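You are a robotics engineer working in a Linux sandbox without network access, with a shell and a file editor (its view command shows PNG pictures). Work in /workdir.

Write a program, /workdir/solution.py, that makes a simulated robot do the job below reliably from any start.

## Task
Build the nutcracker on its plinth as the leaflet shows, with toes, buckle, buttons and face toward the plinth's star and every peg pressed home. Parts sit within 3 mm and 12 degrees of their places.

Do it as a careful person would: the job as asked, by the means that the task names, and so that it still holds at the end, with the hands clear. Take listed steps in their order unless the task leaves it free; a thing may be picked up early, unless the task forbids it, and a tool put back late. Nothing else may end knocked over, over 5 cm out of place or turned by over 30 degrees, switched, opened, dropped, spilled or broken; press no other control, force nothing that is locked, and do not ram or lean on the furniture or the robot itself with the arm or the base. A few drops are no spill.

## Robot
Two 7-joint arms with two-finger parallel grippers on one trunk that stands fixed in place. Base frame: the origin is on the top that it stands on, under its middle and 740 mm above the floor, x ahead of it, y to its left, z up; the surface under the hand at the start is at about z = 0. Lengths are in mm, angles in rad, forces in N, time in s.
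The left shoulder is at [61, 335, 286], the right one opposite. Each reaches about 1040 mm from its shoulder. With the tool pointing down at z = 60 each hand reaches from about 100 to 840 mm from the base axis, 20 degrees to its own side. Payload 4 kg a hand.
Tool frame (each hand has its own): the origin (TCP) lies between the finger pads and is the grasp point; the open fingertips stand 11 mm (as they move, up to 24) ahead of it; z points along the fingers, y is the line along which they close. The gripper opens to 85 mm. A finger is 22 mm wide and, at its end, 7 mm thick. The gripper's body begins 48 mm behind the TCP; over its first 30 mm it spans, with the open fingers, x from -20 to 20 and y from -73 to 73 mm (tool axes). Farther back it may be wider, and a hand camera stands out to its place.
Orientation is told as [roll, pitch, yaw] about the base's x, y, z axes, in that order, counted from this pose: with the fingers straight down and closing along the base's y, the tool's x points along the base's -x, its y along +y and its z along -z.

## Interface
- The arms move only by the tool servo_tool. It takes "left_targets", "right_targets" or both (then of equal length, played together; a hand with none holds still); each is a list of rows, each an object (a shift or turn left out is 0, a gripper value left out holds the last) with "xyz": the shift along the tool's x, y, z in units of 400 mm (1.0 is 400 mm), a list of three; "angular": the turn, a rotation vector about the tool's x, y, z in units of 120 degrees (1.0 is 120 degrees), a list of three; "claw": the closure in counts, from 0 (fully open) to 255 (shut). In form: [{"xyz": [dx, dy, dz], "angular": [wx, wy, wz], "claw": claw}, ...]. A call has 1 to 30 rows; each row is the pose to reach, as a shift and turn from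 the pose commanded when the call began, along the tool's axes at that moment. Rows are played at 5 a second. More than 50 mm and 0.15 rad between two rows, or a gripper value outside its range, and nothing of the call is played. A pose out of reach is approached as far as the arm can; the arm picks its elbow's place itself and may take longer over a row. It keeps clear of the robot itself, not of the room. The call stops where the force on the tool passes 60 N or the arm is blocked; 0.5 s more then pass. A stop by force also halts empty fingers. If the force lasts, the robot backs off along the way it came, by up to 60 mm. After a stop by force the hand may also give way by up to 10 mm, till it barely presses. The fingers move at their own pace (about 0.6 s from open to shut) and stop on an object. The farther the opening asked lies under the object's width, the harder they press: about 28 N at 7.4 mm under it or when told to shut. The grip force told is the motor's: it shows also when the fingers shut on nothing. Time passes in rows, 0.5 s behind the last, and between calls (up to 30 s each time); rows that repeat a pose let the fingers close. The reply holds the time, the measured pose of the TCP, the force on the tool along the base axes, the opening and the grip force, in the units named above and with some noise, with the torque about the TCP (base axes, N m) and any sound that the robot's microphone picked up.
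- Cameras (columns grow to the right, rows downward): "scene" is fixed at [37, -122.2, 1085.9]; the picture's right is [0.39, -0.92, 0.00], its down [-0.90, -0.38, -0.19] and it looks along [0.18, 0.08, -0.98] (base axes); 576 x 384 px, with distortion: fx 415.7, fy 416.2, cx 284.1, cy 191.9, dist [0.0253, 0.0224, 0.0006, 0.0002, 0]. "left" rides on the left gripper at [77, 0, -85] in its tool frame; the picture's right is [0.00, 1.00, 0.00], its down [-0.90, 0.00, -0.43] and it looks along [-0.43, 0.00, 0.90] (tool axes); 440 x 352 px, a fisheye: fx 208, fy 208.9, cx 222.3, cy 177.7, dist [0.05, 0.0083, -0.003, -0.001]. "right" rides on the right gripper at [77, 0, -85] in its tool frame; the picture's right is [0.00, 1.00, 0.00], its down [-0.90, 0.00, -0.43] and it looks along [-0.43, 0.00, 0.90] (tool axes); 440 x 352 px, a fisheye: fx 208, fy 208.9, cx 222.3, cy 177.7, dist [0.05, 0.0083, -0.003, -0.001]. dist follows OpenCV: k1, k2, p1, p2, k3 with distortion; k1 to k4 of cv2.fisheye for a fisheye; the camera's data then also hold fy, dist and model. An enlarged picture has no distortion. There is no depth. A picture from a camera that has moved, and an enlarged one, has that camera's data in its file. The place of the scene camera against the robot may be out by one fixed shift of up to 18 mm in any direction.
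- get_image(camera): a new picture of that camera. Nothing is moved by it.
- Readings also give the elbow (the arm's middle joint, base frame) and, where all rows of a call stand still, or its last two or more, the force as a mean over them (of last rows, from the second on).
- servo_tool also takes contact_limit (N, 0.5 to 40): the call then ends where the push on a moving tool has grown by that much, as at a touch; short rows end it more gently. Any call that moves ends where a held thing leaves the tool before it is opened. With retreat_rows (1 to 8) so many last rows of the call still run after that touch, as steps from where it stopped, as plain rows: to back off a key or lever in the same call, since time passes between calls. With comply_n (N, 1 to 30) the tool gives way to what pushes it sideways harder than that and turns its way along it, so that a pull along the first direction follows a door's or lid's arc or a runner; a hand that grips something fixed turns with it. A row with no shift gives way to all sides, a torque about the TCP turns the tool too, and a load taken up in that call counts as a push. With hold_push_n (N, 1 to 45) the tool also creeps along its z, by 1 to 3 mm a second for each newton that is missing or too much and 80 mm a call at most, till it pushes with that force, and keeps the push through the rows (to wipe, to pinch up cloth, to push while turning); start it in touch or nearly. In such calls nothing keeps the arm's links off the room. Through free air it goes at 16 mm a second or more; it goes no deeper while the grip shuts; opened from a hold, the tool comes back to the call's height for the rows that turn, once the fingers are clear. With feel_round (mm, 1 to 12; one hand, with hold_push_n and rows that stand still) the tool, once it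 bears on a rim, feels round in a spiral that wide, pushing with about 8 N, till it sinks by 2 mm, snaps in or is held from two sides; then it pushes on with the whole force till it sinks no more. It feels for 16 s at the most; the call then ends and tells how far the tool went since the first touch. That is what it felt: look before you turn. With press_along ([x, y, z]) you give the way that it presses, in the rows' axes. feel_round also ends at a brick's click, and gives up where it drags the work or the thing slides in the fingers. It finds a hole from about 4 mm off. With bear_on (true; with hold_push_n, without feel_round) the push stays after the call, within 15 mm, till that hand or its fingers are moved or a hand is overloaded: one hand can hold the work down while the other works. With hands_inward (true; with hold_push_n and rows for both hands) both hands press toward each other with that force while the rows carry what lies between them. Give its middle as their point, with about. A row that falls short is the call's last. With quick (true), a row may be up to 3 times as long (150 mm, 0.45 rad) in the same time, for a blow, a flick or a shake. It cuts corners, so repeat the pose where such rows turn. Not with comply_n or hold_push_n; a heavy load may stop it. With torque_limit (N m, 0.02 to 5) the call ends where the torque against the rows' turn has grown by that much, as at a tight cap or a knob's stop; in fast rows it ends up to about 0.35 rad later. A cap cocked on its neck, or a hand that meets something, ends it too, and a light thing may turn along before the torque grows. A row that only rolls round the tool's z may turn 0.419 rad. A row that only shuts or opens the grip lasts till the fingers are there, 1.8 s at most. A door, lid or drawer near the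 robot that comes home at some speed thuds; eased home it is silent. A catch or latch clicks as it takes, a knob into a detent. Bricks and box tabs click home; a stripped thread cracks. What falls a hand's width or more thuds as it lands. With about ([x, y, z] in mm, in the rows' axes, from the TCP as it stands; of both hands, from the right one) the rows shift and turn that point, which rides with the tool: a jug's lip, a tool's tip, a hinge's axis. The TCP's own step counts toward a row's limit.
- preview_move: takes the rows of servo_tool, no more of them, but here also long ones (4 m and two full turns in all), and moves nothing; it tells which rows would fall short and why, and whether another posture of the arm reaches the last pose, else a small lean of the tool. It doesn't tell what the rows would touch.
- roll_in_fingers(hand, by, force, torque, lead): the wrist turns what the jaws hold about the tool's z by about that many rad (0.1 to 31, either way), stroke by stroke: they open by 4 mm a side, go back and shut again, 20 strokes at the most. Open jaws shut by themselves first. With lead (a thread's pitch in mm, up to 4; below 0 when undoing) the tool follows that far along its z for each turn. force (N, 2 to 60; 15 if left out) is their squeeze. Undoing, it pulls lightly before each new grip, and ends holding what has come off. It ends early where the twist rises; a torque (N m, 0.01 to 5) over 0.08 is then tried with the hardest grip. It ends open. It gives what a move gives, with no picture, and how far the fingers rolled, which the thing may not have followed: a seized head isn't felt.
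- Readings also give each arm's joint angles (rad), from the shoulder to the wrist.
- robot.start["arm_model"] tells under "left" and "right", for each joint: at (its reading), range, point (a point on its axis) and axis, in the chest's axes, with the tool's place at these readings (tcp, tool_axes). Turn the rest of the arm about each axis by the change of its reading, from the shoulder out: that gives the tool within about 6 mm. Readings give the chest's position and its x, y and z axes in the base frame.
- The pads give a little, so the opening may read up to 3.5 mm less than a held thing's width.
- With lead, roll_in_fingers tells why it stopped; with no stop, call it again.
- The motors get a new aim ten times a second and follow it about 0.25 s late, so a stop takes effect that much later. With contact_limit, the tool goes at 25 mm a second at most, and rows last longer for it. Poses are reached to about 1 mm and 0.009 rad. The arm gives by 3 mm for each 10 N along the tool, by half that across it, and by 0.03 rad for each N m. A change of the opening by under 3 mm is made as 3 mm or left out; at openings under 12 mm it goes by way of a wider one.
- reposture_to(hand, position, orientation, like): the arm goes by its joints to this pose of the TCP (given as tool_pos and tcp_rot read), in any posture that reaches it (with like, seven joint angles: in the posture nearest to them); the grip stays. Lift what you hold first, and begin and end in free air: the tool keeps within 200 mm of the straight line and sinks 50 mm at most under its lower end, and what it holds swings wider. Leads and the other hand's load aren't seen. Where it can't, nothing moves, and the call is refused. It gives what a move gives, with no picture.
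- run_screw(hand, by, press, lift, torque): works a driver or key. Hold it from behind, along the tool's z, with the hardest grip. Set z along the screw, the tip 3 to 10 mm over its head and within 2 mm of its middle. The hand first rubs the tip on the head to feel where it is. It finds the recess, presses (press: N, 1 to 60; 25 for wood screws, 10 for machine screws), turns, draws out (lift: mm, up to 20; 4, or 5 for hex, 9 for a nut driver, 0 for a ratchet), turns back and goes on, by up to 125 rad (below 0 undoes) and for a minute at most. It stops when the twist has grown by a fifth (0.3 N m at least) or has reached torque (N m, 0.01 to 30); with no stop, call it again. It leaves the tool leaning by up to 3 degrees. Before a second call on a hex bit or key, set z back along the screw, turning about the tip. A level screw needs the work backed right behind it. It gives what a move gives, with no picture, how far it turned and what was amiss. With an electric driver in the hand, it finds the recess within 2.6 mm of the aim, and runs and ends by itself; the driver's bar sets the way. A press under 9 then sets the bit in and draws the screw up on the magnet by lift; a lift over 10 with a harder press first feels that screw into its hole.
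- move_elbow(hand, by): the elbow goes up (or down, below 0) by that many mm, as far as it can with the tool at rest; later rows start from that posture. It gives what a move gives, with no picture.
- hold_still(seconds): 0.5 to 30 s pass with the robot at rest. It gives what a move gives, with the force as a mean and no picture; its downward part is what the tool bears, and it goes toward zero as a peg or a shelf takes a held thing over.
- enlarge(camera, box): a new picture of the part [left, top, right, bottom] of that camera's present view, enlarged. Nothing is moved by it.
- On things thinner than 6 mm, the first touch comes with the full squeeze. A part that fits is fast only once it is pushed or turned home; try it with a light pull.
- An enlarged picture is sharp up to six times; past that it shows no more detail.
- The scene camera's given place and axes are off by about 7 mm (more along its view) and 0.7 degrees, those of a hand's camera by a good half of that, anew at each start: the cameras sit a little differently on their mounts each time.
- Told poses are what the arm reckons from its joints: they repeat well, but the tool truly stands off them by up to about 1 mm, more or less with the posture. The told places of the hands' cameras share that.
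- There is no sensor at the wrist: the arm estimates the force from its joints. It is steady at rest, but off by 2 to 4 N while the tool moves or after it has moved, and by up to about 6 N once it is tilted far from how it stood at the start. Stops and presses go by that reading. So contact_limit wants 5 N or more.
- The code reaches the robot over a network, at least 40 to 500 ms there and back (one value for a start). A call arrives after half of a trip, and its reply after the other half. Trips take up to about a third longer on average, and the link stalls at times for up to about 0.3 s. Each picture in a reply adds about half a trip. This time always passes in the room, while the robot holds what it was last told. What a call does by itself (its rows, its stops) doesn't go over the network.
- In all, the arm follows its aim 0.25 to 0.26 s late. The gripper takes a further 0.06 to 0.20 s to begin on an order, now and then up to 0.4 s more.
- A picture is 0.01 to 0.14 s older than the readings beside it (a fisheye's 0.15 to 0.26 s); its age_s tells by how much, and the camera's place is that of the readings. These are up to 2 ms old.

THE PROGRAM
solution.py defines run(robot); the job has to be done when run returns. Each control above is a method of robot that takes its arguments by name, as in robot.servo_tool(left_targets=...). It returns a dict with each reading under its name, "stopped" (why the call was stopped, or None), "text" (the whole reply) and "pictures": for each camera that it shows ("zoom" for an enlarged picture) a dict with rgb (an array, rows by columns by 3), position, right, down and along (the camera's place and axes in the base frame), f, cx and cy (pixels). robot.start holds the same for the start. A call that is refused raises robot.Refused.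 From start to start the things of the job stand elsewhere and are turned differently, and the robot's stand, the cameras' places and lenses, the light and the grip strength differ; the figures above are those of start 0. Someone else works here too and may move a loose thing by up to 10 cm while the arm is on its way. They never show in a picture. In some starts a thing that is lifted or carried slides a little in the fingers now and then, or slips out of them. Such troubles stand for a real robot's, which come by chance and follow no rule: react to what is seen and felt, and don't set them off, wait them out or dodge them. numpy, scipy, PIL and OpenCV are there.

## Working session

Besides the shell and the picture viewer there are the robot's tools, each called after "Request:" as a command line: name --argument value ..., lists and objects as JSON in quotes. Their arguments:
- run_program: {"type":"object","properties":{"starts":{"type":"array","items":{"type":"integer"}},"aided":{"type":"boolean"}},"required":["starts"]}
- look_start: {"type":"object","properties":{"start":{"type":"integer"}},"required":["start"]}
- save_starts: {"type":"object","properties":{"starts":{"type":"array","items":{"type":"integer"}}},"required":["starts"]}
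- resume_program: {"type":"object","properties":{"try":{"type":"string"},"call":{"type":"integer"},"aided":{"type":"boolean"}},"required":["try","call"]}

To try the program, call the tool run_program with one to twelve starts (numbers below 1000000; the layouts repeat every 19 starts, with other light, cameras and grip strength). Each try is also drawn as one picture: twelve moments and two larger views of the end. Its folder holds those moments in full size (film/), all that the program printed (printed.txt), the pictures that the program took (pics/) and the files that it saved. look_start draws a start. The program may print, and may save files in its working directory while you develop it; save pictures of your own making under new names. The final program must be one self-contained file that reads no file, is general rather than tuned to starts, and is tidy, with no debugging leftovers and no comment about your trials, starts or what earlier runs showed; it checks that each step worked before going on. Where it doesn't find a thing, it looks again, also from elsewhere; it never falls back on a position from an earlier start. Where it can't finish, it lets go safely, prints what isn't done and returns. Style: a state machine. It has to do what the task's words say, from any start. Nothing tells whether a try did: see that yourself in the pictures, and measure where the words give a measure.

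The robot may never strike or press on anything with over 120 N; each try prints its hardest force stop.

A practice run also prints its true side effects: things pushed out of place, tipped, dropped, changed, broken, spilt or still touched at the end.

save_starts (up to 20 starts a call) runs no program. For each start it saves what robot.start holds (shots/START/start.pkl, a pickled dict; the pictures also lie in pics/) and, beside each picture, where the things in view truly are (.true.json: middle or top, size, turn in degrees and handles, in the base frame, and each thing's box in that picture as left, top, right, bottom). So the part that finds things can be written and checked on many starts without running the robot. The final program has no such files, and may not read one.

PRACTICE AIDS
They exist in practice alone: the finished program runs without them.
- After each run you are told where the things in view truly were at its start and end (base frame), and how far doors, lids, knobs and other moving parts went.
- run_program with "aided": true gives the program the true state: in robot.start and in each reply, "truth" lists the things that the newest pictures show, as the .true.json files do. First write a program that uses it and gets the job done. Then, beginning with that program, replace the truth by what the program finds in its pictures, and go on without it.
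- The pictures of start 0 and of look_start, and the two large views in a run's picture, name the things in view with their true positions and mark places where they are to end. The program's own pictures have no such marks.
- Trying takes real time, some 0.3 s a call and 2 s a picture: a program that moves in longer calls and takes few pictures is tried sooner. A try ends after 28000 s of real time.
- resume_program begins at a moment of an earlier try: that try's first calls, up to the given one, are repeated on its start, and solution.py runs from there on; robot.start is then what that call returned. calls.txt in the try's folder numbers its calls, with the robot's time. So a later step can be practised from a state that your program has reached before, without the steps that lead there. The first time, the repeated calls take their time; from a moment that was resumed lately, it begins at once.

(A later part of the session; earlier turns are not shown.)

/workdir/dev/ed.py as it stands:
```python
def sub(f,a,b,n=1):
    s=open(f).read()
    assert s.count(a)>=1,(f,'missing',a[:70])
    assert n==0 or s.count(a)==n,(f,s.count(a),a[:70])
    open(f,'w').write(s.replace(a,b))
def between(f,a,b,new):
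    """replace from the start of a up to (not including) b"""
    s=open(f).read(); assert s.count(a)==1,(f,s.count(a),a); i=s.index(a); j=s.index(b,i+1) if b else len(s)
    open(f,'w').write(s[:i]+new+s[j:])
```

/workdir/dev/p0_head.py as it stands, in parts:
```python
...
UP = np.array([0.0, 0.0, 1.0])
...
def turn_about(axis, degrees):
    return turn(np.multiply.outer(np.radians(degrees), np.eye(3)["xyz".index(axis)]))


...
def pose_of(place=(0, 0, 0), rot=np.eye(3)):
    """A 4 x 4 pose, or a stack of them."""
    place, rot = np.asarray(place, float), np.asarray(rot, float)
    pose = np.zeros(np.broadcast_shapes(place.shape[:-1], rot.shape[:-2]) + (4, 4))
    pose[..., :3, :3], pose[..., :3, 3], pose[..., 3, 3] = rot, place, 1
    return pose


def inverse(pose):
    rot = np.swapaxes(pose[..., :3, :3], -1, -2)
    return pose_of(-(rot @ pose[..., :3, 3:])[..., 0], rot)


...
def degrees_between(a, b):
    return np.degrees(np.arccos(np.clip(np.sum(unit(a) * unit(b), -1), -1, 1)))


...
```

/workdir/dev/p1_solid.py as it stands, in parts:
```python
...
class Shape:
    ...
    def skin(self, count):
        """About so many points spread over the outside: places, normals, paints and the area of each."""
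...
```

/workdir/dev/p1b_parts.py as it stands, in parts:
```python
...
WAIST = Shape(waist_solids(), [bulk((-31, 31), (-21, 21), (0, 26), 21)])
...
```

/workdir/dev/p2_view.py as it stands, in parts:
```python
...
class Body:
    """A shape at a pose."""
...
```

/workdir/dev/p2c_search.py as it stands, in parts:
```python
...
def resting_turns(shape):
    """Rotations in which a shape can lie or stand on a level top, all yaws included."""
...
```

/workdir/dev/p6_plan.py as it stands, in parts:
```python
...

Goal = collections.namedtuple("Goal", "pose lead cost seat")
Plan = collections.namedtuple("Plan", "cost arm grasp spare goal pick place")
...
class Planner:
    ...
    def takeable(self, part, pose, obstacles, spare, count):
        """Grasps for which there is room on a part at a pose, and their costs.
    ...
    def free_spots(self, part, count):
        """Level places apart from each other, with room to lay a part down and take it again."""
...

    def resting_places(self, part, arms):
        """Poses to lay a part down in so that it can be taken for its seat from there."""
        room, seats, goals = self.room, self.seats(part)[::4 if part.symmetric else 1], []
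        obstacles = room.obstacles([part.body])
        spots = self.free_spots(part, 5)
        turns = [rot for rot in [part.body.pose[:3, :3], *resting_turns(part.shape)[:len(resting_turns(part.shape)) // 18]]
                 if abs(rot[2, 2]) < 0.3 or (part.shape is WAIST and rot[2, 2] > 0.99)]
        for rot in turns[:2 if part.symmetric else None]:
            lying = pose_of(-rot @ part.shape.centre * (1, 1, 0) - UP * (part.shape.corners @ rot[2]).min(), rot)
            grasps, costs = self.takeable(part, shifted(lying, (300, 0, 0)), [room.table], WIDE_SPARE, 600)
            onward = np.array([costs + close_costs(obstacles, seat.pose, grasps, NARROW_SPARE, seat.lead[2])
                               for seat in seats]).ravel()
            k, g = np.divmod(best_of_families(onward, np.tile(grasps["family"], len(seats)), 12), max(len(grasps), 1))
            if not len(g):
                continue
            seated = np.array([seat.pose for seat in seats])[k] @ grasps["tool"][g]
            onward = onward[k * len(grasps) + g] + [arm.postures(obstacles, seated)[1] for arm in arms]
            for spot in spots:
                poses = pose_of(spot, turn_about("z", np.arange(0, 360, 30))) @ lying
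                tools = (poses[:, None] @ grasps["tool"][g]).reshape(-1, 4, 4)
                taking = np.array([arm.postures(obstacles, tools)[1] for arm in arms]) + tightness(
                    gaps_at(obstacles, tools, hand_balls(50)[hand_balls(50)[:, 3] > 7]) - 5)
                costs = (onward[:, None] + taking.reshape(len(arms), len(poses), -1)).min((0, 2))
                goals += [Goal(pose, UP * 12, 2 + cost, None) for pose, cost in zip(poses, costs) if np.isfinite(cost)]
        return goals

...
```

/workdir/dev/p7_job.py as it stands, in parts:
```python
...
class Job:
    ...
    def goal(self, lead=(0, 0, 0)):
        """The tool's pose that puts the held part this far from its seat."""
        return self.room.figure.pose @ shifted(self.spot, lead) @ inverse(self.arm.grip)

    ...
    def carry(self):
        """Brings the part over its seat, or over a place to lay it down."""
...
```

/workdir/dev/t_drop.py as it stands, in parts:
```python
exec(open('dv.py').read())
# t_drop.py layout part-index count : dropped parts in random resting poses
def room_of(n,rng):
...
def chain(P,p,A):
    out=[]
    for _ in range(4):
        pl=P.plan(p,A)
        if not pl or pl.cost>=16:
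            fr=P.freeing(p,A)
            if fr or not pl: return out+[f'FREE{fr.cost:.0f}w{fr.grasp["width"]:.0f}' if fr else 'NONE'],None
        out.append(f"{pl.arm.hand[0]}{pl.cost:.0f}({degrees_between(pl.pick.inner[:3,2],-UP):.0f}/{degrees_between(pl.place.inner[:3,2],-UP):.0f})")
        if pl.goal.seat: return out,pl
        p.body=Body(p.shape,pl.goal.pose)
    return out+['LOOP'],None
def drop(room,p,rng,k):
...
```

```bash
cd /workdir/dev; python3 - <<'E'
from ed import *
f='p6_plan.py'
between(f,'    def resting_places(self','            grasps, costs = self.takeable(part, shifted','''    def resting_places(self, part, arms):
        """Poses to lay a part down in so that it can be taken for its seat from where it comes to rest."""
        room, seats, goals = self.room, self.seats(part)[::4 if part.symmetric else 1], []
        obstacles, spots = room.obstacles([part.body]), self.free_spots(part, 5)
        turns = [rot for rot in [part.body.pose[:3, :3], *np.split(resting_turns(part.shape), 18)[0]]
                 if abs(rot[2, 2]) < 0.45 or (part.shape is WAIST and rot[2, 2] > 0.99)]
        for rot in turns[:2 if part.symmetric else None]:
            lying = laid(part.shape, rot)
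''')
sub(f,'''                poses = pose_of(spot, turn_about("z", np.arange(0, 360, 30))) @ lying
                tools = (poses[:, None] @ grasps["tool"][g]).reshape(-1, 4, 4)
''','''                places = pose_of(spot, turn_about("z", np.arange(0, 360, 30)))
                tools = (places[:, None] @ lying @ grasps["tool"][g]).reshape(-1, 4, 4)
''')
sub(f,'''                costs = (onward[:, None] + taking.reshape(len(arms), len(poses), -1)).min((0, 2))
                goals += [Goal(pose, UP * 12, 2 + cost, None) for pose, cost in zip(poses, costs) if np.isfinite(cost)]
''','''                costs = (onward[:, None] + taking.reshape(len(arms), len(places), -1)).min((0, 2))
                goals += [Goal(place @ pose, UP * 12, 2 + cost + 2 * (pose is not lying), None)
                          for pose in [lying, *toppling_to(part.shape, rot)]
                          for place, cost in zip(places, costs) if np.isfinite(cost)]
''')
sub(f,'''Goal = collections''','''def laid(shape, rot):
    """The pose in which a shape, so turned, touches the ground with its centre over the origin."""
    return pose_of(-rot @ shape.centre * (1, 1, 0) - UP * (shape.corners @ rot[2]).min(), rot)


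def toppling_to(shape, rot):
    """Poses on the ground, rolled about the shape's axis, from which it falls into this rotation."""
    rolls = [[laid(shape, rot @ turn_about("z", way * roll)) for roll in (0, 15, 30, 45, 55)] for way in (-1, 1)]
    return [poses[3] for poses in rolls if np.diff(carry(np.array(poses), shape.skin(200)[0].mean(0))[:, 2]).min() > 0.5]


Goal = collections''')
sub(f,'''            for spot in spots:
''','''            releases = [lying, *toppling_to(part.shape, rot)]
            for spot in spots:
''')
sub(f,'''                          for pose in [lying, *toppling_to(part.shape, rot)]
                          for place,''','''                          for pose in releases for place,''')
sub('t_drop.py',"        p.body=Body(p.shape,pl.goal.pose)\n","""        q=pl.goal.pose; R=resting_turns(p.shape); d=degrees_between(R[:,2],q[2,:3])
        for r in np.split(R,18)[0]:
            for t in toppling_to(p.shape,r):
                if degrees_between(t[2,:3],q[2,:3])<0.5: q=q@inverse(t)@laid(p.shape,r); out[-1]+='T'; break
        p.body=Body(p.shape,q)
""")
E
export OMP_NUM_THREADS=1 OPENBLAS_NUM_THREADS=1; (for a in "1 0,2,4,5,6" "3 0,1,2,3,4" "4 0,1,2,3,5,7" "10 0"; do timeout 280 python3 t_drop.py $a 0,4,9,11; done > /tmp/a.txt 2>&1 &  for a in "5 0,1,2,3,4" "6 0,1,2,3,4,5,6,7,8"; do timeout 400 python3 t_drop.py $a 0,4,9,11; done > /tmp/b.txt 2>&1; wait); cat /tmp/a.txt /tmp/b.txt | sed 's/([0-9/]*)//g' | cut -c1-170
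```

```text
second leg [-1.  -0.2 -0. ] l11>r7 | l4 | l10 | l4
second leg [-0.8  0.6 -0. ] l10>l10>l10>l10>LOOP | l11>l5 | l6 | r6
second leg [-0.2  1.  -0. ] r15>r6 | l14>l5 | l14>r6 | r11
second leg [-0.  -1.   0.2] l12T>r5 | l13T>l4 | l8 | l11T>l8
second leg [-0.  -0.5 -0.9] l3 | l2 | l2 | l2
waist [-0. -0. -1.] l3 | l2 | l2 | l2
waist [-0. -0.  1.] l7>l4 | l8>r5 | l7>l3 | l10>r5
waist [-0.  -1.   0.1] l5 | l8>l7>r6 | l4 | l7>r5
waist [-0.   1.   0.1] l4 | l8>r5 | l4 | r5
waist [-1.  -0.2  0.1] r4 | l4 | l3 | l4
Traceback (most recent call last):
  File "/workdir/dev/t_drop.py", line 52, in <module>
    p=room.parts[i]; p.body,down=drop(room,p,rng,k); o.append('>'.join(chain(P,p,A)[0]))
                     ^^^^^^^^^^^
TypeError: cannot unpack non-iterable NoneType object
staff [ 0.7  0.7 -0. ] r9 | r6 | r4 | r6
straight arm [-0. -1. -0.] FREE6w33 | FREE8w60 | FREE6w35 | FREE4w30
straight arm [-0.  1. -0.] FREE6w45 | FREE7w54 | FREE6w28 | FREE7w28
straight arm [ 1. -0. -0.] FREE7w54 | l8 | FREE5w17 | FREE5w29
straight arm [-0.9 -0.  -0.3] r5 | l5 | r6 | r6
Traceback (most recent call last):
  File "/workdir/dev/t_drop.py", line 52, in <module>
    p=room.parts[i]; p.body,down=drop(room,p,rng,k); o.append('>'.join(chain(P,p,A)[0]))
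                     ^^^^^^^^^^^
TypeError: cannot unpack non-iterable NoneType object
bent arm [-1.   0.1 -0.1] r7 | FREE5w18 | r15>l7 | r6
bent arm [ 0.9  0.1 -0.4] r5 | l7 | r6 | r8
bent arm [-0.  1. -0.] l11 | r13>r6 | l14 | r8
bent arm [-0.  -0.8  0.6] l13T>r5 | r12T>r5 | l13T>l5 | r12T>r5
bent arm [-0.6  0.8 -0.1] r14>r6 | l15>l6 | l9 | r9
bent arm [ 0.6  0.8 -0.3] l7 | r8 | l7 | r9
bent arm [ 0.6 -0.8  0.3] r10 | l9 | l12T>r7 | r10
bent arm [ 0.  0. -1.] r3 | r3 | r3 | r3
bent arm [-0. -0.  1.] r13T>r4 | FREE7w40 | l15>l6 | l14T>l4
```

```bash
cd /workdir/dev; cat build.sh; ./build.sh; wc -l p*.py hooks.py ../solution.py; grep -n "STOP_AT\|RESUME" ../solution.py | head; cat lg.sh; ls ../runs | tail -20
```

```text
#!/bin/sh
cd /workdir/dev; cat $(ls p[0-9]*.py | LC_ALL=C sort) > ../solution.py; [ "$1" = final ] || cat hooks.py >> ../solution.py; python3 -m pyflakes ../solution.py 2>/dev/null; python3 -c "compile(open('../solution.py').read(),'s','exec')"; wc -l ../solution.py
2403 ../solution.py
    79 p0_head.py
   135 p1_solid.py
   120 p1b_parts.py
    30 p1c_tones.py
   157 p2_view.py
    77 p2b_fit.py
   117 p2c_search.py
   184 p3_robot.py
   301 p4_arm.py
   303 p5_room.py
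   338 p6_plan.py
   444 p7_job.py
   118 hooks.py
  2403 ../solution.py
  4806 total
2381:        if name==STOP_AT: raise SystemError('stop')
2392:    job=U(open(RESUME,'rb')).load(); n,name=RESUME.split('state')[-1][:-4].split('_',1); _S['calls']=int(n); job.views=[]
2396:    job=_resume(robot) if RESUME else Job(robot)
2402:RESUME=None
2403:STOP_AT=None
#!/bin/sh
# lg.sh run [from-pattern] : condensed log
grep -v -e nokeep -e '^CHOOSE' -e 'lim=None claw' /workdir/runs/$1/log.txt | sed -e 's/stopped in row.*as mu[ch ]*/STOP /; s/claw=None //; s/ real=[0-9]*//' | cut -c1-${W:-170} | sed -n "/${2:-.}/,\$p"
006_start15
006_start16
007_start15
008_start15
009_start1
010_start2
011_start4
011_start6
011_start8
011_start9
012_start0
012_start4
013_start0
013_start1
013_start2
013_start3
013_start5
013_start6
014_start2
014_start7
```

```bash
cd /workdir/dev; cat p7_job.py
```

```text
# ---------------------------------------------------------------- the job

SETBACKS_ALLOWED = 14       # for each part
SURVEY_SPOTS = ((470, 420), (470, 110), (160, 130), (160, 480))     # for the left hand; mirrored for the right
ALL_ROUND = np.arange(0, 360, 20)
PECKS = np.vstack([np.zeros(3), ways_up(np.arange(0, 360, 60), [0])[0] * 1.4])     # where a peg feels for its hole
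GRIP_FORCE, PRESS_FORCES = 28, (42, 50, 50)     # on a part that snaps home,
LOOSE_SHARE = 0.4                               # and how much of that on one that does not


class Job:
    """The state machine. Each state is a method that returns the next state, or raises a Setback."""

    def __init__(self, robot):
        self.link = Link(robot)
        self.arms = left, right = [Arm(self.link, hand) for hand in HANDS]
        left.other, right.other = right, left
        self.room = Room(self.arms)
        self.planner, self.random = Planner(self.room), np.random.default_rng(3)
        self.part = self.arm = self.plan = self.seat = self.spot = None
        self.surveys = self.setbacks = self.presses = self.snaps_before = 0
        self.views = []
        self.helping = False

    def run(self):
        state = self.survey
        while state and self.setbacks < SETBACKS_ALLOWED:
            try:
                state = state()
            except Setback as setback:
                print(f"{self.part.name if self.part else 'survey'}: {setback}")
                self.setbacks += 1
                state = functools.partial(self.recover, setback)
        self.finish()

    # ---- means that the states share

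    def around(self, arm):
        return self.room.obstacles() + arm.other.bodies() + arm.other.held()

    def park(self, arm):
        if gap_between(arm.pose, arm.parked[0])[0] > 5:
            self.helping = False
            arm.travel(self.around(arm), *arm.parked)

    def travel(self, arm, pose, joints, later=()):
        """Moves an arm through the air. An idle arm that is in its way, now or in later postures, goes first."""
        other, postures = arm.other, np.array([joints, *later])
        if not other.load and min(gaps_at(other.bodies(), arm.chain.forward(postures)[0], arm.balls()).min(),
                                  arm.chain.limb_gaps(other.bodies(), postures).min() + 15) < 30:
            self.park(other)
        try:
            arm.travel(self.around(arm), pose, joints)
        except NoWay:
            if other.load:
                raise
            self.park(other)
            arm.travel(self.around(arm), pose, joints)

    def photograph(self, arm, point, radius):
        return arm.photograph(point, radius).develop(self.room.scene() + arm.held() + arm.other.held(),
                                                     self.room.usual_cast)

    def station(self, arm, point, distance, ways, costs, subject=None, others=None):
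        """Brings an arm's camera to look at a point, from the best of these ways."""
        room, parked = self.room, arm.other.bodies(arm.other.parked[1])
        hiders = room.obstacles([room.table, subject]) + (others or arm.other.bodies())
        obstacles = room.obstacles() + (others or (arm.other.bodies() + arm.other.held() if arm.other.load else parked))
        self.travel(arm, *arm.vantage(obstacles, hiders, np.asarray(point, float), ways, distance, costs))

    def look(self, arm, point, radius, distance, elevation, unlike=(), subject=None, along=None):
        """A picture of a point from about this elevation, from another side than the views it is to be unlike."""
        ways, _, elevations = ways_up(ALL_ROUND, np.clip(elevation + np.array([-10, 0, 10, 25]), 15, 88))
        costs = np.abs(elevations - elevation) / 20 + self.random.random(len(ways)) * 0.2
        for view in unlike:
            costs += np.maximum(65 - degrees_between(ways, view.eye - point), 0) / 12
        if along is not None:
            costs -= 2.5 * np.abs(ways @ along)
        self.station(arm, point, distance, ways, costs, subject)
        return self.photograph(arm, point, radius)

    def looks(self, arm, wishes):
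        """The pictures of as many of these looks as can be had."""
        views = []
        for point, *wish in wishes:
            alike = [view for view in views if np.linalg.norm(view.project(np.array(point, float)) - view.middle) < 30]
            with contextlib.suppress(Setback):
                views.append(self.look(arm, np.array(point, float), *wish, alike))
        return views

    def arm_for(self, point):
        return self.arms[int(point[1] < 0)]

    def calibrate(self, arm):
        """Finds how the camera sits on its hand, from views of the plinth. Returns the change."""
        figure = self.room.figure
        views = self.looks(arm, [(figure.centre, 100, 250, elevation) for elevation in (50, 50, 85, 50)])
        plinth = Body(figure.shape, figure.pose)
        found, _, twist = fit(views, [plinth], [(5, 5, 1, 0.1, 0.1, 2)], self.room.scene([figure]),
                              (12, 8, 5, 3, 2, 1, 0.6), mount_slack=(5, 0.6))
        if np.sum(found[0, :, 0] > 0.4 * found[0, :, 1]) < 3:
            raise FigureLost("the plinth does not show as it should")
        change = pose_of(twist[:3], turn(twist[3:]))
        arm.mount, arm.calibrated, figure.pose = arm.mount @ change, True, plinth.pose
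        return change

    def goal(self, lead=(0, 0, 0)):
        """The tool's pose that puts the held part this far from its seat."""
        return self.room.figure.pose @ shifted(self.spot, lead) @ inverse(self.arm.grip)

    def offset(self, pose):
        """Where a part at this pose is, counted from its seat, and by how many degrees it is turned from it."""
        seat = self.room.figure.pose @ self.spot
        pose = spun_like(pose, seat) if self.part.symmetric else pose
        return (pose[:3, 3] - seat[:3, 3]) @ self.room.figure.pose[:3, :3], gap_between(pose, seat)[1]

    def height(self):
        """How far the held part is over its seat."""
        return self.offset(self.arm.pose @ self.arm.grip)[0][2]

    def seated(self):
        """Whether the part stands in its seat, home or not."""
        off, turned = self.offset(self.part.body.pose)
        return np.hypot(*off[:2]) < 5 and turned < 10 and abs(off[2]) < self.part.peg_length - 1

    def snapped(self):
        return self.link.snaps > self.snaps_before

    def push(self, home, force):
        crown = carry(self.room.figure.pose @ self.spot, self.part.crown)
        self.arm.push(home, crown, force * (1 if self.part.snaps else LOOSE_SHARE))
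        self.arm.relax()

    def call_helper(self, postures):
        """Brings the idle hand's camera to see the seat from the side, clear of the working arm in these postures."""
        arm, part, self.helping = self.arm, self.part, False
        point = carry(self.room.figure.pose @ self.spot, UP * (60 if part.shape is STAFF else 8))
        ghosts = arm.bodies() + arm.held() + [body for joints in postures for body in arm.bodies(joints)]
        eye = (arm.chain.forward(postures[0])[0] @ arm.mount)[:3, 3]
        ways, _, elevations = ways_up(ALL_ROUND, (15, 25, 35, 45, 55))
        costs = (np.abs(elevations - 25) / 20 + np.abs(degrees_between(ways, eye - point) - 90) / 25
                 + np.maximum(ways[:, 1] * arm.mirror[1], 0))
        for distance in (280, 360, 450):
            with contextlib.suppress(Setback):
                self.station(arm.other, point, distance, ways, costs, part.body, ghosts)
                self.helping = True
                return

    def gauge(self, pose):
        """The pose of the part, expected at this one near its seat, as both cameras show it with the figure."""
        seat = self.room.figure.pose @ self.spot
        ends = np.concatenate([carry(pose, self.part.shape.corners), carry(seat, [(0, 0, -35)])])
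        point = (ends.min(0) + ends.max(0)) / 2
        radius = np.linalg.norm(ends - point, axis=1).max() + 20
        views = [self.photograph(arm, point, radius) for arm in (self.arm, self.arm.other)[:1 + self.helping]]
        return self.room.gauge(self.part, pose, views)

    def gauge_held(self):
        """Measures the held part at the figure. Returns by how much it has moved in the hand (mm, degrees)."""
        arm = self.arm
        pose = self.gauge(arm.pose @ arm.grip)
        if pose is None:
            raise Setback("it does not show in the hand")
        before, arm.grip = arm.grip, inverse(arm.pose) @ pose
        return gap_between(*(grip @ pose_of(self.part.shape.centre) for grip in (before, arm.grip)))

    def let_go(self):
        """Opens the hand and leaves the part where it is."""
        arm, part = self.arm, self.part
        grasp = grasp_held(arm)[0]
        part.body, part.held, arm.load = arm.held()[0], False, None
        away = backed(arm.aim, grasp["back"] + 10)
        arm.way_back = [arm.climb(self.around(arm), away[None], balls_for([grasp["width"] + NARROW_SPARE]))[0][0], away]
        arm.open_to(grasp["width"] + NARROW_SPARE)
        arm.withdraw()

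    def put_away(self):
        """Lowers the held part onto a free spot, or where it is, and lets go."""
        plan = self.planner.putting_away(self.part, self.arm)
        if plan:
            with contextlib.suppress(NoWay):
                self.travel(self.arm, plan.place.loaded, plan.place.joints[1], plan.place.joints)
        self.arm.slide(shifted(self.arm.aim, -UP * 400), 5, contact_limit=7)
        self.let_go()

    # ---- states

    def survey(self):
        """Looks over the whole table and finds the plinth, the boards and the leaflet."""
        room, views = self.room, {}
        self.surveys, self.helping = self.surveys + 1, False
        for arm in self.arms:
            arm.parked = arm.parked or arm.vantage(room.obstacles(), [], arm.mirror * (330, 400, 0),
                                                   ways_up((150, 180, 210), (70, 80))[0], 520, np.zeros(6))
        for arm in self.arms:
            spots = np.c_[SURVEY_SPOTS + self.random.normal(0, 40, (4, 2)) * (self.surveys > 1), np.zeros(4)]
            views[arm] = self.looks(arm, [(spot * arm.mirror, 270, 480, 78 if self.surveys % 2 else 62) for spot in spots])
        self.views = sum(views.values(), [])
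        if len(self.views) < 3:
            raise Setback("the table cannot be looked over")
        if not room.figure:
            room.measure_table(self.views)
        if not room.find_figure(self.views):
            raise FigureLost("the plinth was not found")
        room.find_furniture(self.views)
        if not room.leaflet or len(room.boards) < 2:
            raise FigureLost("the boards and the leaflet were not all found")
        room.presume_staff()
        for arm in self.arms:
            arm.floor = LOOSE_HEIGHT
        for arm in self.arms[::-1]:
            change = np.eye(4) if arm.calibrated else self.calibrate(arm)
            for view in views[arm]:
                view.pose = view.pose @ change
        return self.take_stock

    def take_stock(self):
        """Looks over the boards and finds the loose parts."""
        room = self.room
        for board in room.boards:
            views = self.looks(self.arm_for(board.centre), [(board.centre * (1, 1, 0) + UP * 40, 190, 400, 52)] * 2)
            self.views += views
            room.refit_board(board, self.views)
        room.find_parts(self.views, [part for part in room.parts if not part.home and not part.held])
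        return self.choose

    def choose(self):
        """Takes up the first part that is not home."""
        part = self.room.next_part()
        if part is not self.part:
            self.part, self.setbacks, self.snaps_before = part, 0, self.link.snaps
        return part and (self.inspect if part.held else self.locate)

    def locate(self):
        """Looks closely at the part till its pose is certain, and at what lies next to it."""
        room, part, self.helping = self.room, self.part, False
        if not part.body:
            raise Setback("it was not found")
        centre, size = part.body.centre, part.shape.radius
        arm, distance = self.arm_for(centre), 200 + size
        self.arm, self.presses = arm, 0
        self.views = [self.look(arm, centre, size + 105, distance + 30, 65, subject=part.body)]
        poses, _, quality = room.find_part(part, self.views, centre, 125)
        margin = None
        if quality > 0.5:
            part.body.pose = poses[0]
            for _ in range(3):
                front = None if part.symmetric else part.body.pose[:3, 1]
                self.views.append(self.look(arm, part.body.centre, size + 35, distance, 50, self.views, part.body, front))
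                margin = room.pin_down(part, self.views, part.body.centre, 40)
                if margin is None or margin > 700:
                    break
        if margin is None:
            part.body, part.not_at = None, part.not_at[-1:] + [centre]
            raise Setback("it is not where it was seen")
        for self.seat in part.seats:
            self.spot = pose_of(self.seat)
            if self.seated():
                return self.verify
        near = [other for other in room.parts if other is not part and not other.home and (
            not other.body or np.linalg.norm(other.body.centre - centre) < 190)]
        room.update_about(self.views, near, centre)
        return self.pick

    def pick(self):
        """Takes the part and lifts it into free air."""
        room, part = self.room, self.part
        proper = self.planner.plan(part, self.arms)
        plan = proper if proper and proper.cost < 16 else self.planner.freeing(part, self.arms) or proper
        if not plan:
            raise Setback("no grasp suits")
        arm, grasp, self.arm = plan.arm, plan.grasp, plan.arm
        arm.open_to(grasp["width"] + plan.spare)
        self.travel(arm, plan.pick.empty, plan.pick.joints[2], plan.pick.joints)
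        arm.enter(backed(plan.pick.inner, grasp["back"] + 10))
        view, scene = self.photograph(arm, part.body.centre, part.shape.radius + 20), room.scene([part.body])
        pose = room.follow(part, part.body.pose, [view], scene)
        if pose is None or np.linalg.norm(carry(pose, part.shape.centre) - part.body.centre) > 5:
            raise Setback("it has moved")
        before = part.body.pose
        fit(self.views[1:] + [view, copy.copy(view)], [part.body], [(2, 2, 2, 2, 2, 2)], scene, (3, 2, 1, 0.6), (0.5, 0.1))
        part.body.pose = spun_like(part.body.pose, before) if part.symmetric else part.body.pose
        arm.enter(part.body.pose @ grasp["tool"])
        arm.open_to(0)
        if not max(grasp["width"] - 5 if plan is proper else 0, 3) < arm.width < grasp["width"] + 3:
            arm.open_to(grasp["width"] + plan.spare)
            raise Setback("the fingers did not close on it")
        arm.load, arm.held_width, part.held = part.shape, arm.width + np.clip(grasp["width"] - arm.width, 1, 3.5), True
        arm.grip = inverse(arm.pose) @ part.body.pose
        arm.grip[1, 3] = inverse(grasp["tool"])[1, 3] + grasp["aside"]
        top = arm.climb(self.around(arm), arm.aim[None], arm.balls()[None])[0][0]
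        arm.way_back = [top]
        arm.go(shifted(arm.aim, UP * 14), 4)
        arm.go(top, 12)
        arm.way_back = []
        return self.inspect if plan is proper else self.set_aside

    def inspect(self):
        """Measures how the part sits in the hand."""
        arm, part = self.arm, self.part
        held = arm.held()[0]
        pose = self.room.follow(part, held.pose, [self.photograph(arm, held.centre, part.shape.radius + 15)],
                                self.room.scene())
        if pose is not None:
            arm.grip = inverse(arm.pose) @ pose
        return self.carry

    def carry(self):
        """Brings the part over its seat, or over a place to lay it down."""
        arm = self.arm
        self.plan = plan = self.planner.plan(self.part, self.arms)
        if not plan:
            return self.set_aside
        if plan.goal.seat:
            self.seat, self.spot = plan.goal.seat, inverse(self.room.figure.pose) @ plan.goal.pose
            self.call_helper(plan.place.joints)
        self.travel(arm, plan.place.loaded, plan.place.joints[1], plan.place.joints)
        return self.align if plan.goal.seat else self.lay_down

    def lay_down(self):
        """Lays the part down to take it anew."""
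        arm, inner = self.arm, self.plan.place.inner
        self.setbacks += 1
        arm.enter(shifted(inner, self.plan.goal.lead))
        arm.slide(shifted(inner, -UP * 1.5), 2, contact_limit=6)
        arm.relax()
        self.let_go()
        return self.locate

    def set_aside(self):
        """Puts the part down anyhow, to take it anew."""
        self.setbacks += 1
        self.put_away()
        return self.locate

    def align(self):
        """Lowers the part to just over its seat, measuring on the way."""
        arm, figure = self.arm, self.room.figure.pose
        slid, turned = self.gauge_held()
        if slid > 6 or turned > 8 or gap_between(figure, self.room.figure.pose)[0] > 8:
            self.setbacks += 1
            return self.carry
        for lead in self.part.leads:
            arm.enter(self.goal(lead))
            for _ in range(3):
                self.gauge_held()
                off, turned = self.offset(arm.pose @ arm.grip)
                arm.enter(self.goal(lead))
                if np.linalg.norm(off - lead) < 2 and turned < 2:
                    break
        return self.insert

    def insert(self):
        """Feels for the hole with the peg, and pushes the part home as far as the grip will."""
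        arm, length = self.arm, self.part.peg_length
        arm.way_back.append(self.goal(UP * (length + 4)))
        for aside in PECKS:
            arm.slide(self.goal(aside + UP * (length + 3)), 4, contact_limit=9)
            for _ in range(2):
                if self.height() > length + 0.5:
                    arm.slide(self.goal(aside), 2, contact_limit=7)
            if self.height() < length - 1.4:
                break
            arm.slide(self.goal(aside + UP * (length + 3)), 4)
        else:
            raise Setback("the peg does not find its hole")
        self.push(self.goal(aside), GRIP_FORCE)
        if not self.snapped():
            with contextlib.suppress(Setback):
                self.gauge_held()
            if self.height() > length - 2.2:
                raise Setback("the peg missed its hole")
        self.let_go()
        return self.verify

    def verify(self):
        """Looks whether the part is home."""
        part = self.part
        if not self.helping:
            self.call_helper([self.arm.joints])
        pose = self.gauge(part.body.pose)
        if pose is not None:
            part.body.pose = pose
        if not self.snapped():
            if pose is None or not self.seated():
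                raise Setback("it does not stand in its seat")
            if self.offset(pose)[0][2] > 1.3 or (part.snaps and self.presses < 2):
                return self.press
        self.room.fix(part, self.seat)
        return self.choose

    def press(self):
        """Presses the part home with the fingertips, which hold a leg upright by its upper peg."""
        part, opening = self.part, self.part.crown_peg and self.part.crown_peg + NARROW_SPARE
        if self.presses == len(PRESS_FORCES):
            raise Setback("it does not go home")
        self.presses += 1
        choices = [(*self.planner.pressing(part, arm, opening), arm) for arm in (self.arm, self.arm.other)]
        cost, inner, outer, joints, arm = min(choices, key=lambda choice: choice[0] + 3 * (choice[-1] is not self.arm))
        if np.isinf(cost):
            raise Setback("there is no room to press it")
        self.arm, self.helping, home = arm, self.helping and arm is self.arm, self.room.figure.pose @ self.spot
        arm.open_to(opening)
        self.travel(arm, outer, joints[1], joints)
        arm.enter(shifted(inner, UP * 3))
        arm.way_back.append(arm.aim)
        arm.open_to(0)
        self.push(shifted(inner, carry(home, part.crown) - carry(part.body.pose, part.crown)),
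                  PRESS_FORCES[self.presses - 1])
        arm.open_to(opening)
        arm.withdraw()
        part.body.pose = home
        return self.verify

    def recover(self, setback):
        """Brings the hands back into free air and takes the work up again from what is known."""
        room, part = self.room, self.part
        for arm in self.arms:
            arm.withdraw()
            if arm.emptied():
                centre = arm.held()[0].centre
                part.body.pose = shifted(part.body.pose, (centre - part.body.centre) * (1, 1, 0))
                arm.load, part.held = None, False
            if isinstance(setback, FigureLost) and room.figure:
                arm.floor = max(arm.floor, room.figure.shape.corners[:, 2].max() + 10)
        return self.survey if isinstance(setback, FigureLost) or not part or not part.body else self.choose

    def finish(self):
        """Leaves the hands empty and clear, and tells what is not done."""
        for arm in self.arms:
            with contextlib.suppress(Setback):
                arm.withdraw()
                if arm.load:
                    self.put_away()
                if arm.parked:
                    self.park(arm)
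        undone = [part.name for part in self.room.parts if not part.home]
        print("Not done: " + ", ".join(undone) if undone else "The nutcracker is built.")


def run(robot):
    Job(robot).run()
```

Request:
run_program --starts '[0,1,2,3]'

```text
start 0: the program ran to its end; ended at 2198 s after 1478 calls; force stops 0; side effects: none; picture: runs/015_start0/film.png
truly, at the start (base frame, mm): plinth middle [317.0, -23.0, 12.0], turned -45.0 degrees; belted waist middle [345.0, 176.0, 28.0], turned -42.0 degrees; bent arm middle [419.0, -242.0, 54.0], turned -87.0 degrees; straight arm middle [437.0, -308.0, 49.0], turned -87.0 degrees; long staff middle [443.0, -414.0, 96.0], turned -87.0 degrees; booted leg middle [190.0, 388.0, 10.0], turned 97.0 degrees; booted leg middle [306.0, 267.0, 46.0], turned -95.0 degrees; buttoned coat middle [413.0, 154.0, 34.0], turned -95.0 degrees; bearded head middle [469.0, 414.0, 17.0], turned 161.0 degrees; tall hat middle [154.0, -192.0, 20.0], turned -118.0 degrees; hat plume middle [215.0, -328.0, 8.0], turned -118.0 degrees; toy drum middle [317.0, -316.0, 23.0], turned -87.0 degrees; nutcracker leaflet middle [621.0, -4.0, 133.0], turned -90.0 degrees; body board middle [369.0, 227.0, 8.0], turned -95.0 degrees; head board middle [378.0, -323.0, 37.0], turned -87.0 degrees
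truly, at the end (base frame, mm): plinth middle [317.0, -23.0, 12.0], turned -45.0 degrees; belted waist middle [326.0, -14.0, 99.0], turned -45.0 degrees; bent arm middle [294.0, 0.0, 141.0], turned -45.0 degrees; straight arm middle [349.0, -37.0, 136.0], turned -45.0 degrees; long staff middle [443.0, -414.0, 96.0], turned -87.0 degrees; booted leg middle [312.0, -9.0, 55.0], turned -45.0 degrees; booted leg middle [331.0, -27.0, 55.0], turned -44.0 degrees; buttoned coat middle [326.0, -14.0, 131.0], turned -45.0 degrees; bearded head middle [326.0, -14.0, 175.0], turned -45.0 degrees; tall hat middle [326.0, -14.0, 216.0], turned 39.0 degrees; hat plume middle [326.0, -14.0, 251.0], turned -147.0 degrees; toy drum middle [332.0, -70.0, 33.0], turned -24.0 degrees; head board middle [377.0, -323.0, 37.0], turned -87.0 degrees; body board middle [369.0, 227.0, 8.0], turned -95.0 degrees
waist: the peg does not find its hole
hat: the hand met something
plume: the fingers did not close on it
plume: the fingers did not close on it
plume: it has moved
plume: the way was blocked: stopped (right hand): the held thing left the tool; the commanded pose is now the measured one
plume: it is not where it was seen
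plume: the way was blocked: stopped (right hand): the held thing left the tool; the commanded pose is now the measured one
plume: it is not where it was seen
staff: it is not where it was seen
staff: it was not found
staff: it was not found
staff: it was not found
staff: it is not where it was seen
staff: it was not found
staff: it was not found
staff: it was not found
staff: it was not found
staff: it has moved
staff: it is not where it was seen
staff: it was not found
staff: it was not found
staff: it was not found
Not done: staff

start 1: the program ran to its end; ended at 1114 s after 728 calls; force stops 0; side effects: none; picture: runs/015_start1/film.png
truly, at the start (base frame, mm): plinth middle [386.0, -29.0, 12.0], turned -87.0 degrees; belted waist middle [394.0, 262.0, 28.0], turned 75.0 degrees; bent arm middle [422.0, -241.0, 54.0], turned -90.0 degrees; straight arm middle [435.0, -308.0, 49.0], turned -90.0 degrees; long staff middle [435.0, -415.0, 96.0], turned -90.0 degrees; booted leg middle [195.0, 405.0, 10.0], turned 44.0 degrees; booted leg middle [309.0, 285.0, 46.0], turned -90.0 degrees; buttoned coat middle [425.0, 181.0, 34.0], turned -90.0 degrees; bearded head middle [588.0, 329.0, 17.0], turned 165.0 degrees; tall hat middle [199.0, -241.0, 20.0], turned -164.0 degrees; hat plume middle [222.0, -333.0, 8.0], turned -82.0 degrees; toy drum middle [315.0, -310.0, 23.0], turned -90.0 degrees; nutcracker leaflet middle [627.0, 59.0, 133.0], turned -91.0 degrees; head board middle [375.0, -320.0, 37.0], turned -90.0 degrees; body board middle [375.0, 250.0, 8.0], turned -90.0 degrees
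truly, at the end (base frame, mm): plinth middle [386.0, -29.0, 12.0], turned -87.0 degrees; belted waist middle [399.0, -28.0, 99.0], turned -87.0 degrees; bent arm middle [384.0, 3.0, 141.0], turned -87.0 degrees; straight arm middle [400.0, -61.0, 136.0], turned -87.0 degrees; long staff middle [370.0, 11.0, 105.0], turned -165.0 degrees; booted leg middle [392.0, -16.0, 55.0], turned -86.0 degrees; booted leg middle [393.0, -42.0, 55.0], turned -85.0 degrees; buttoned coat middle [399.0, -29.0, 131.0], turned -87.0 degrees; bearded head middle [399.0, -29.0, 175.0], turned -87.0 degrees; tall hat middle [399.0, -29.0, 217.0], turned 49.0 degrees; hat plume middle [399.0, -29.0, 253.0], turned -89.0 degrees; toy drum middle [366.0, -74.0, 32.0], turned -50.0 degrees; head board middle [375.0, -319.0, 37.0], turned -90.0 degrees; body board middle [375.0, 251.0, 8.0], turned -90.0 degrees
The nutcracker is built.

start 2: the program ran to its end; ended at 2402 s after 1366 calls; force stops 0; side effects: none; picture: runs/015_start2/film.png
truly, at the start (base frame, mm): plinth middle [202.0, 107.0, 12.0], turned 125.0 degrees; belted waist middle [275.0, 378.0, 28.0], turned 13.0 degrees; bent arm middle [326.0, -150.0, 54.0], turned -93.0 degrees; straight arm middle [336.0, -217.0, 49.0], turned -93.0 degrees; long staff middle [331.0, -324.0, 96.0], turned -93.0 degrees; booted leg middle [38.0, 467.0, 10.0], turned -46.0 degrees; booted leg middle [209.0, 385.0, 46.0], turned -90.0 degrees; buttoned coat middle [325.0, 281.0, 34.0], turned -90.0 degrees; bearded head middle [350.0, 553.0, 17.0], turned 176.0 degrees; tall hat middle [136.0, -176.0, 20.0], turned 84.0 degrees; hat plume middle [146.0, -279.0, 8.0], turned -36.0 degrees; toy drum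 middle [216.0, -213.0, 23.0], turned -93.0 degrees; nutcracker leaflet middle [519.0, 118.0, 133.0], turned -90.0 degrees; head board middle [275.0, -226.0, 37.0], turned -93.0 degrees; body board middle [275.0, 350.0, 8.0], turned -90.0 degrees
truly, at the end (base frame, mm): plinth middle [202.0, 108.0, 12.0], turned 125.0 degrees; belted waist middle [194.0, 100.0, 99.0], turned 124.0 degrees; bent arm middle [224.0, 80.0, 141.0], turned 124.0 degrees; straight arm middle [176.0, 126.0, 137.0], turned 124.0 degrees; long staff middle [330.0, -323.0, 96.0], turned -93.0 degrees; booted leg middle [205.0, 93.0, 55.0], turned 126.0 degrees; booted leg middle [190.0, 114.0, 56.0], turned 121.0 degrees; buttoned coat middle [194.0, 100.0, 131.0], turned 124.0 degrees; bearded head middle [195.0, 99.0, 176.0], turned 121.0 degrees; tall hat middle [196.0, 99.0, 218.0], turned 175.0 degrees; hat plume middle [196.0, 99.0, 254.0], turned 38.0 degrees; toy drum middle [196.0, 156.0, 32.0], turned -140.0 degrees; body board middle [275.0, 350.0, 8.0], turned -90.0 degrees
staff: it is not where it was seen
staff: it was not found
staff: it was not found
staff: it was not found
staff: it was not found
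staff: it was not found
staff: it was not found
staff: it was not found
staff: it was not found
staff: it was not found
staff: it was not found
staff: it was not found
staff: it was not found
staff: it was not found
Not done: staff

start 3: the program ran to its end; ended at 1953 s after 1259 calls; force stops 0; side effects: none; picture: runs/015_start3/film.png
truly, at the start (base frame, mm): plinth middle [400.0, -69.0, 12.0], turned -144.0 degrees; belted waist middle [299.0, 190.0, 28.0], turned -14.0 degrees; bent arm middle [425.0, -233.0, 54.0], turned -87.0 degrees; straight arm middle [442.0, -299.0, 49.0], turned -87.0 degrees; long staff middle [448.0, -405.0, 96.0], turned -87.0 degrees; booted leg middle [301.0, 339.0, 46.0], turned -85.0 degrees; booted leg middle [306.0, 279.0, 46.0], turned -85.0 degrees; buttoned coat middle [429.0, 185.0, 34.0], turned -85.0 degrees; bearded head middle [442.0, 63.0, 17.0], turned 2.0 degrees; tall hat middle [210.0, -183.0, 20.0], turned 179.0 degrees; hat plume middle [245.0, -368.0, 8.0], turned 154.0 degrees; toy drum middle [168.0, -336.0, 18.0], turned -100.0 degrees; head board middle [383.0, -314.0, 37.0], turned -87.0 degrees; nutcracker leaflet middle [616.0, -46.0, 133.0], turned -90.0 degrees; body board middle [374.0, 250.0, 8.0], turned -85.0 degrees
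truly, at the end (base frame, mm): plinth middle [400.0, -69.0, 12.0], turned -144.0 degrees; belted waist middle [378.0, -22.0, 44.0], turned -143.0 degrees; bent arm middle [378.0, 31.0, 19.0], turned -146.0 degrees; straight arm middle [328.0, -11.0, 33.0], turned -145.0 degrees; long staff middle [448.0, -405.0, 96.0], turned -87.0 degrees; booted leg middle [393.0, -82.0, 55.0], turned -138.0 degrees; booted leg middle [415.0, -66.0, 55.0], turned -146.0 degrees; buttoned coat middle [359.0, 3.0, 36.0], turned -143.0 degrees; bearded head middle [333.0, 38.0, 27.0], turned -145.0 degrees; tall hat middle [309.0, 72.0, 21.0], turned -143.0 degrees; hat plume middle [38.0, -143.0, 8.0], turned -168.0 degrees; toy drum middle [352.0, -77.0, 33.0], turned 33.0 degrees; head board middle [382.0, -314.0, 37.0], turned -87.0 degrees; body board middle [374.0, 250.0, 8.0], turned -85.0 degrees
head: the way was blocked: stopped (right hand): the held thing left the tool; the commanded pose is now the measured one
plume: the peg missed its hole
plume: the figure is not where it was
plume: it slipped out of the fingers
plume: it is not where it was seen
plume: it is not where it was seen
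plume: it is not where it was seen
plume: it is not where it was seen
plume: it is not where it was seen
plume: it is not where it was seen
plume: the plinth was not found
plume: it is not where it was seen
plume: it is not where it was seen
plume: it is not where it was seen
plume: it is not where it was seen
Not done: plume, staff
```

```bash
cd /workdir/dev; ls ../runs/015_start3 | head -80 | tr '\n' ' '; W=150 ./lg.sh 015_start3 | grep -n "STATE\|SETBACK" | tail -70
```

```text
calls.txt d004.pkl d005.pkl d006.pkl d007.pkl d008.pkl d009.pkl d010.pkl d011.pkl d012.pkl d013.pkl d014.pkl d015.pkl d016.pkl d017.pkl d018.pkl d019.pkl d020.pkl d021.pkl d022.pkl d023.pkl d024.pkl d025.pkl d026.pkl d027.pkl d028.pkl d029.pkl d030.pkl d031.pkl d032.pkl d033.pkl d034.pkl d035.pkl d036.pkl d037.pkl d038.pkl d039.pkl d040.pkl d041.pkl d042.pkl d043.pkl d044.pkl d045.pkl d046.pkl d047.pkl d048.pkl d049.pkl d050.pkl d051.pkl d052.pkl d053.pkl d054.pkl d055.pkl d056.pkl d057.pkl d058.pkl d059.pkl d060.pkl d061.pkl d062.pkl d063.pkl d064.pkl d065.pkl d066.pkl d067.pkl d068.pkl d069.pkl d070.pkl d071.pkl d072.pkl d073.pkl d074.pkl d075.pkl d076.pkl d077.pkl d078.pkl d079.pkl d080.pkl d083.pkl d084.pkl 
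```

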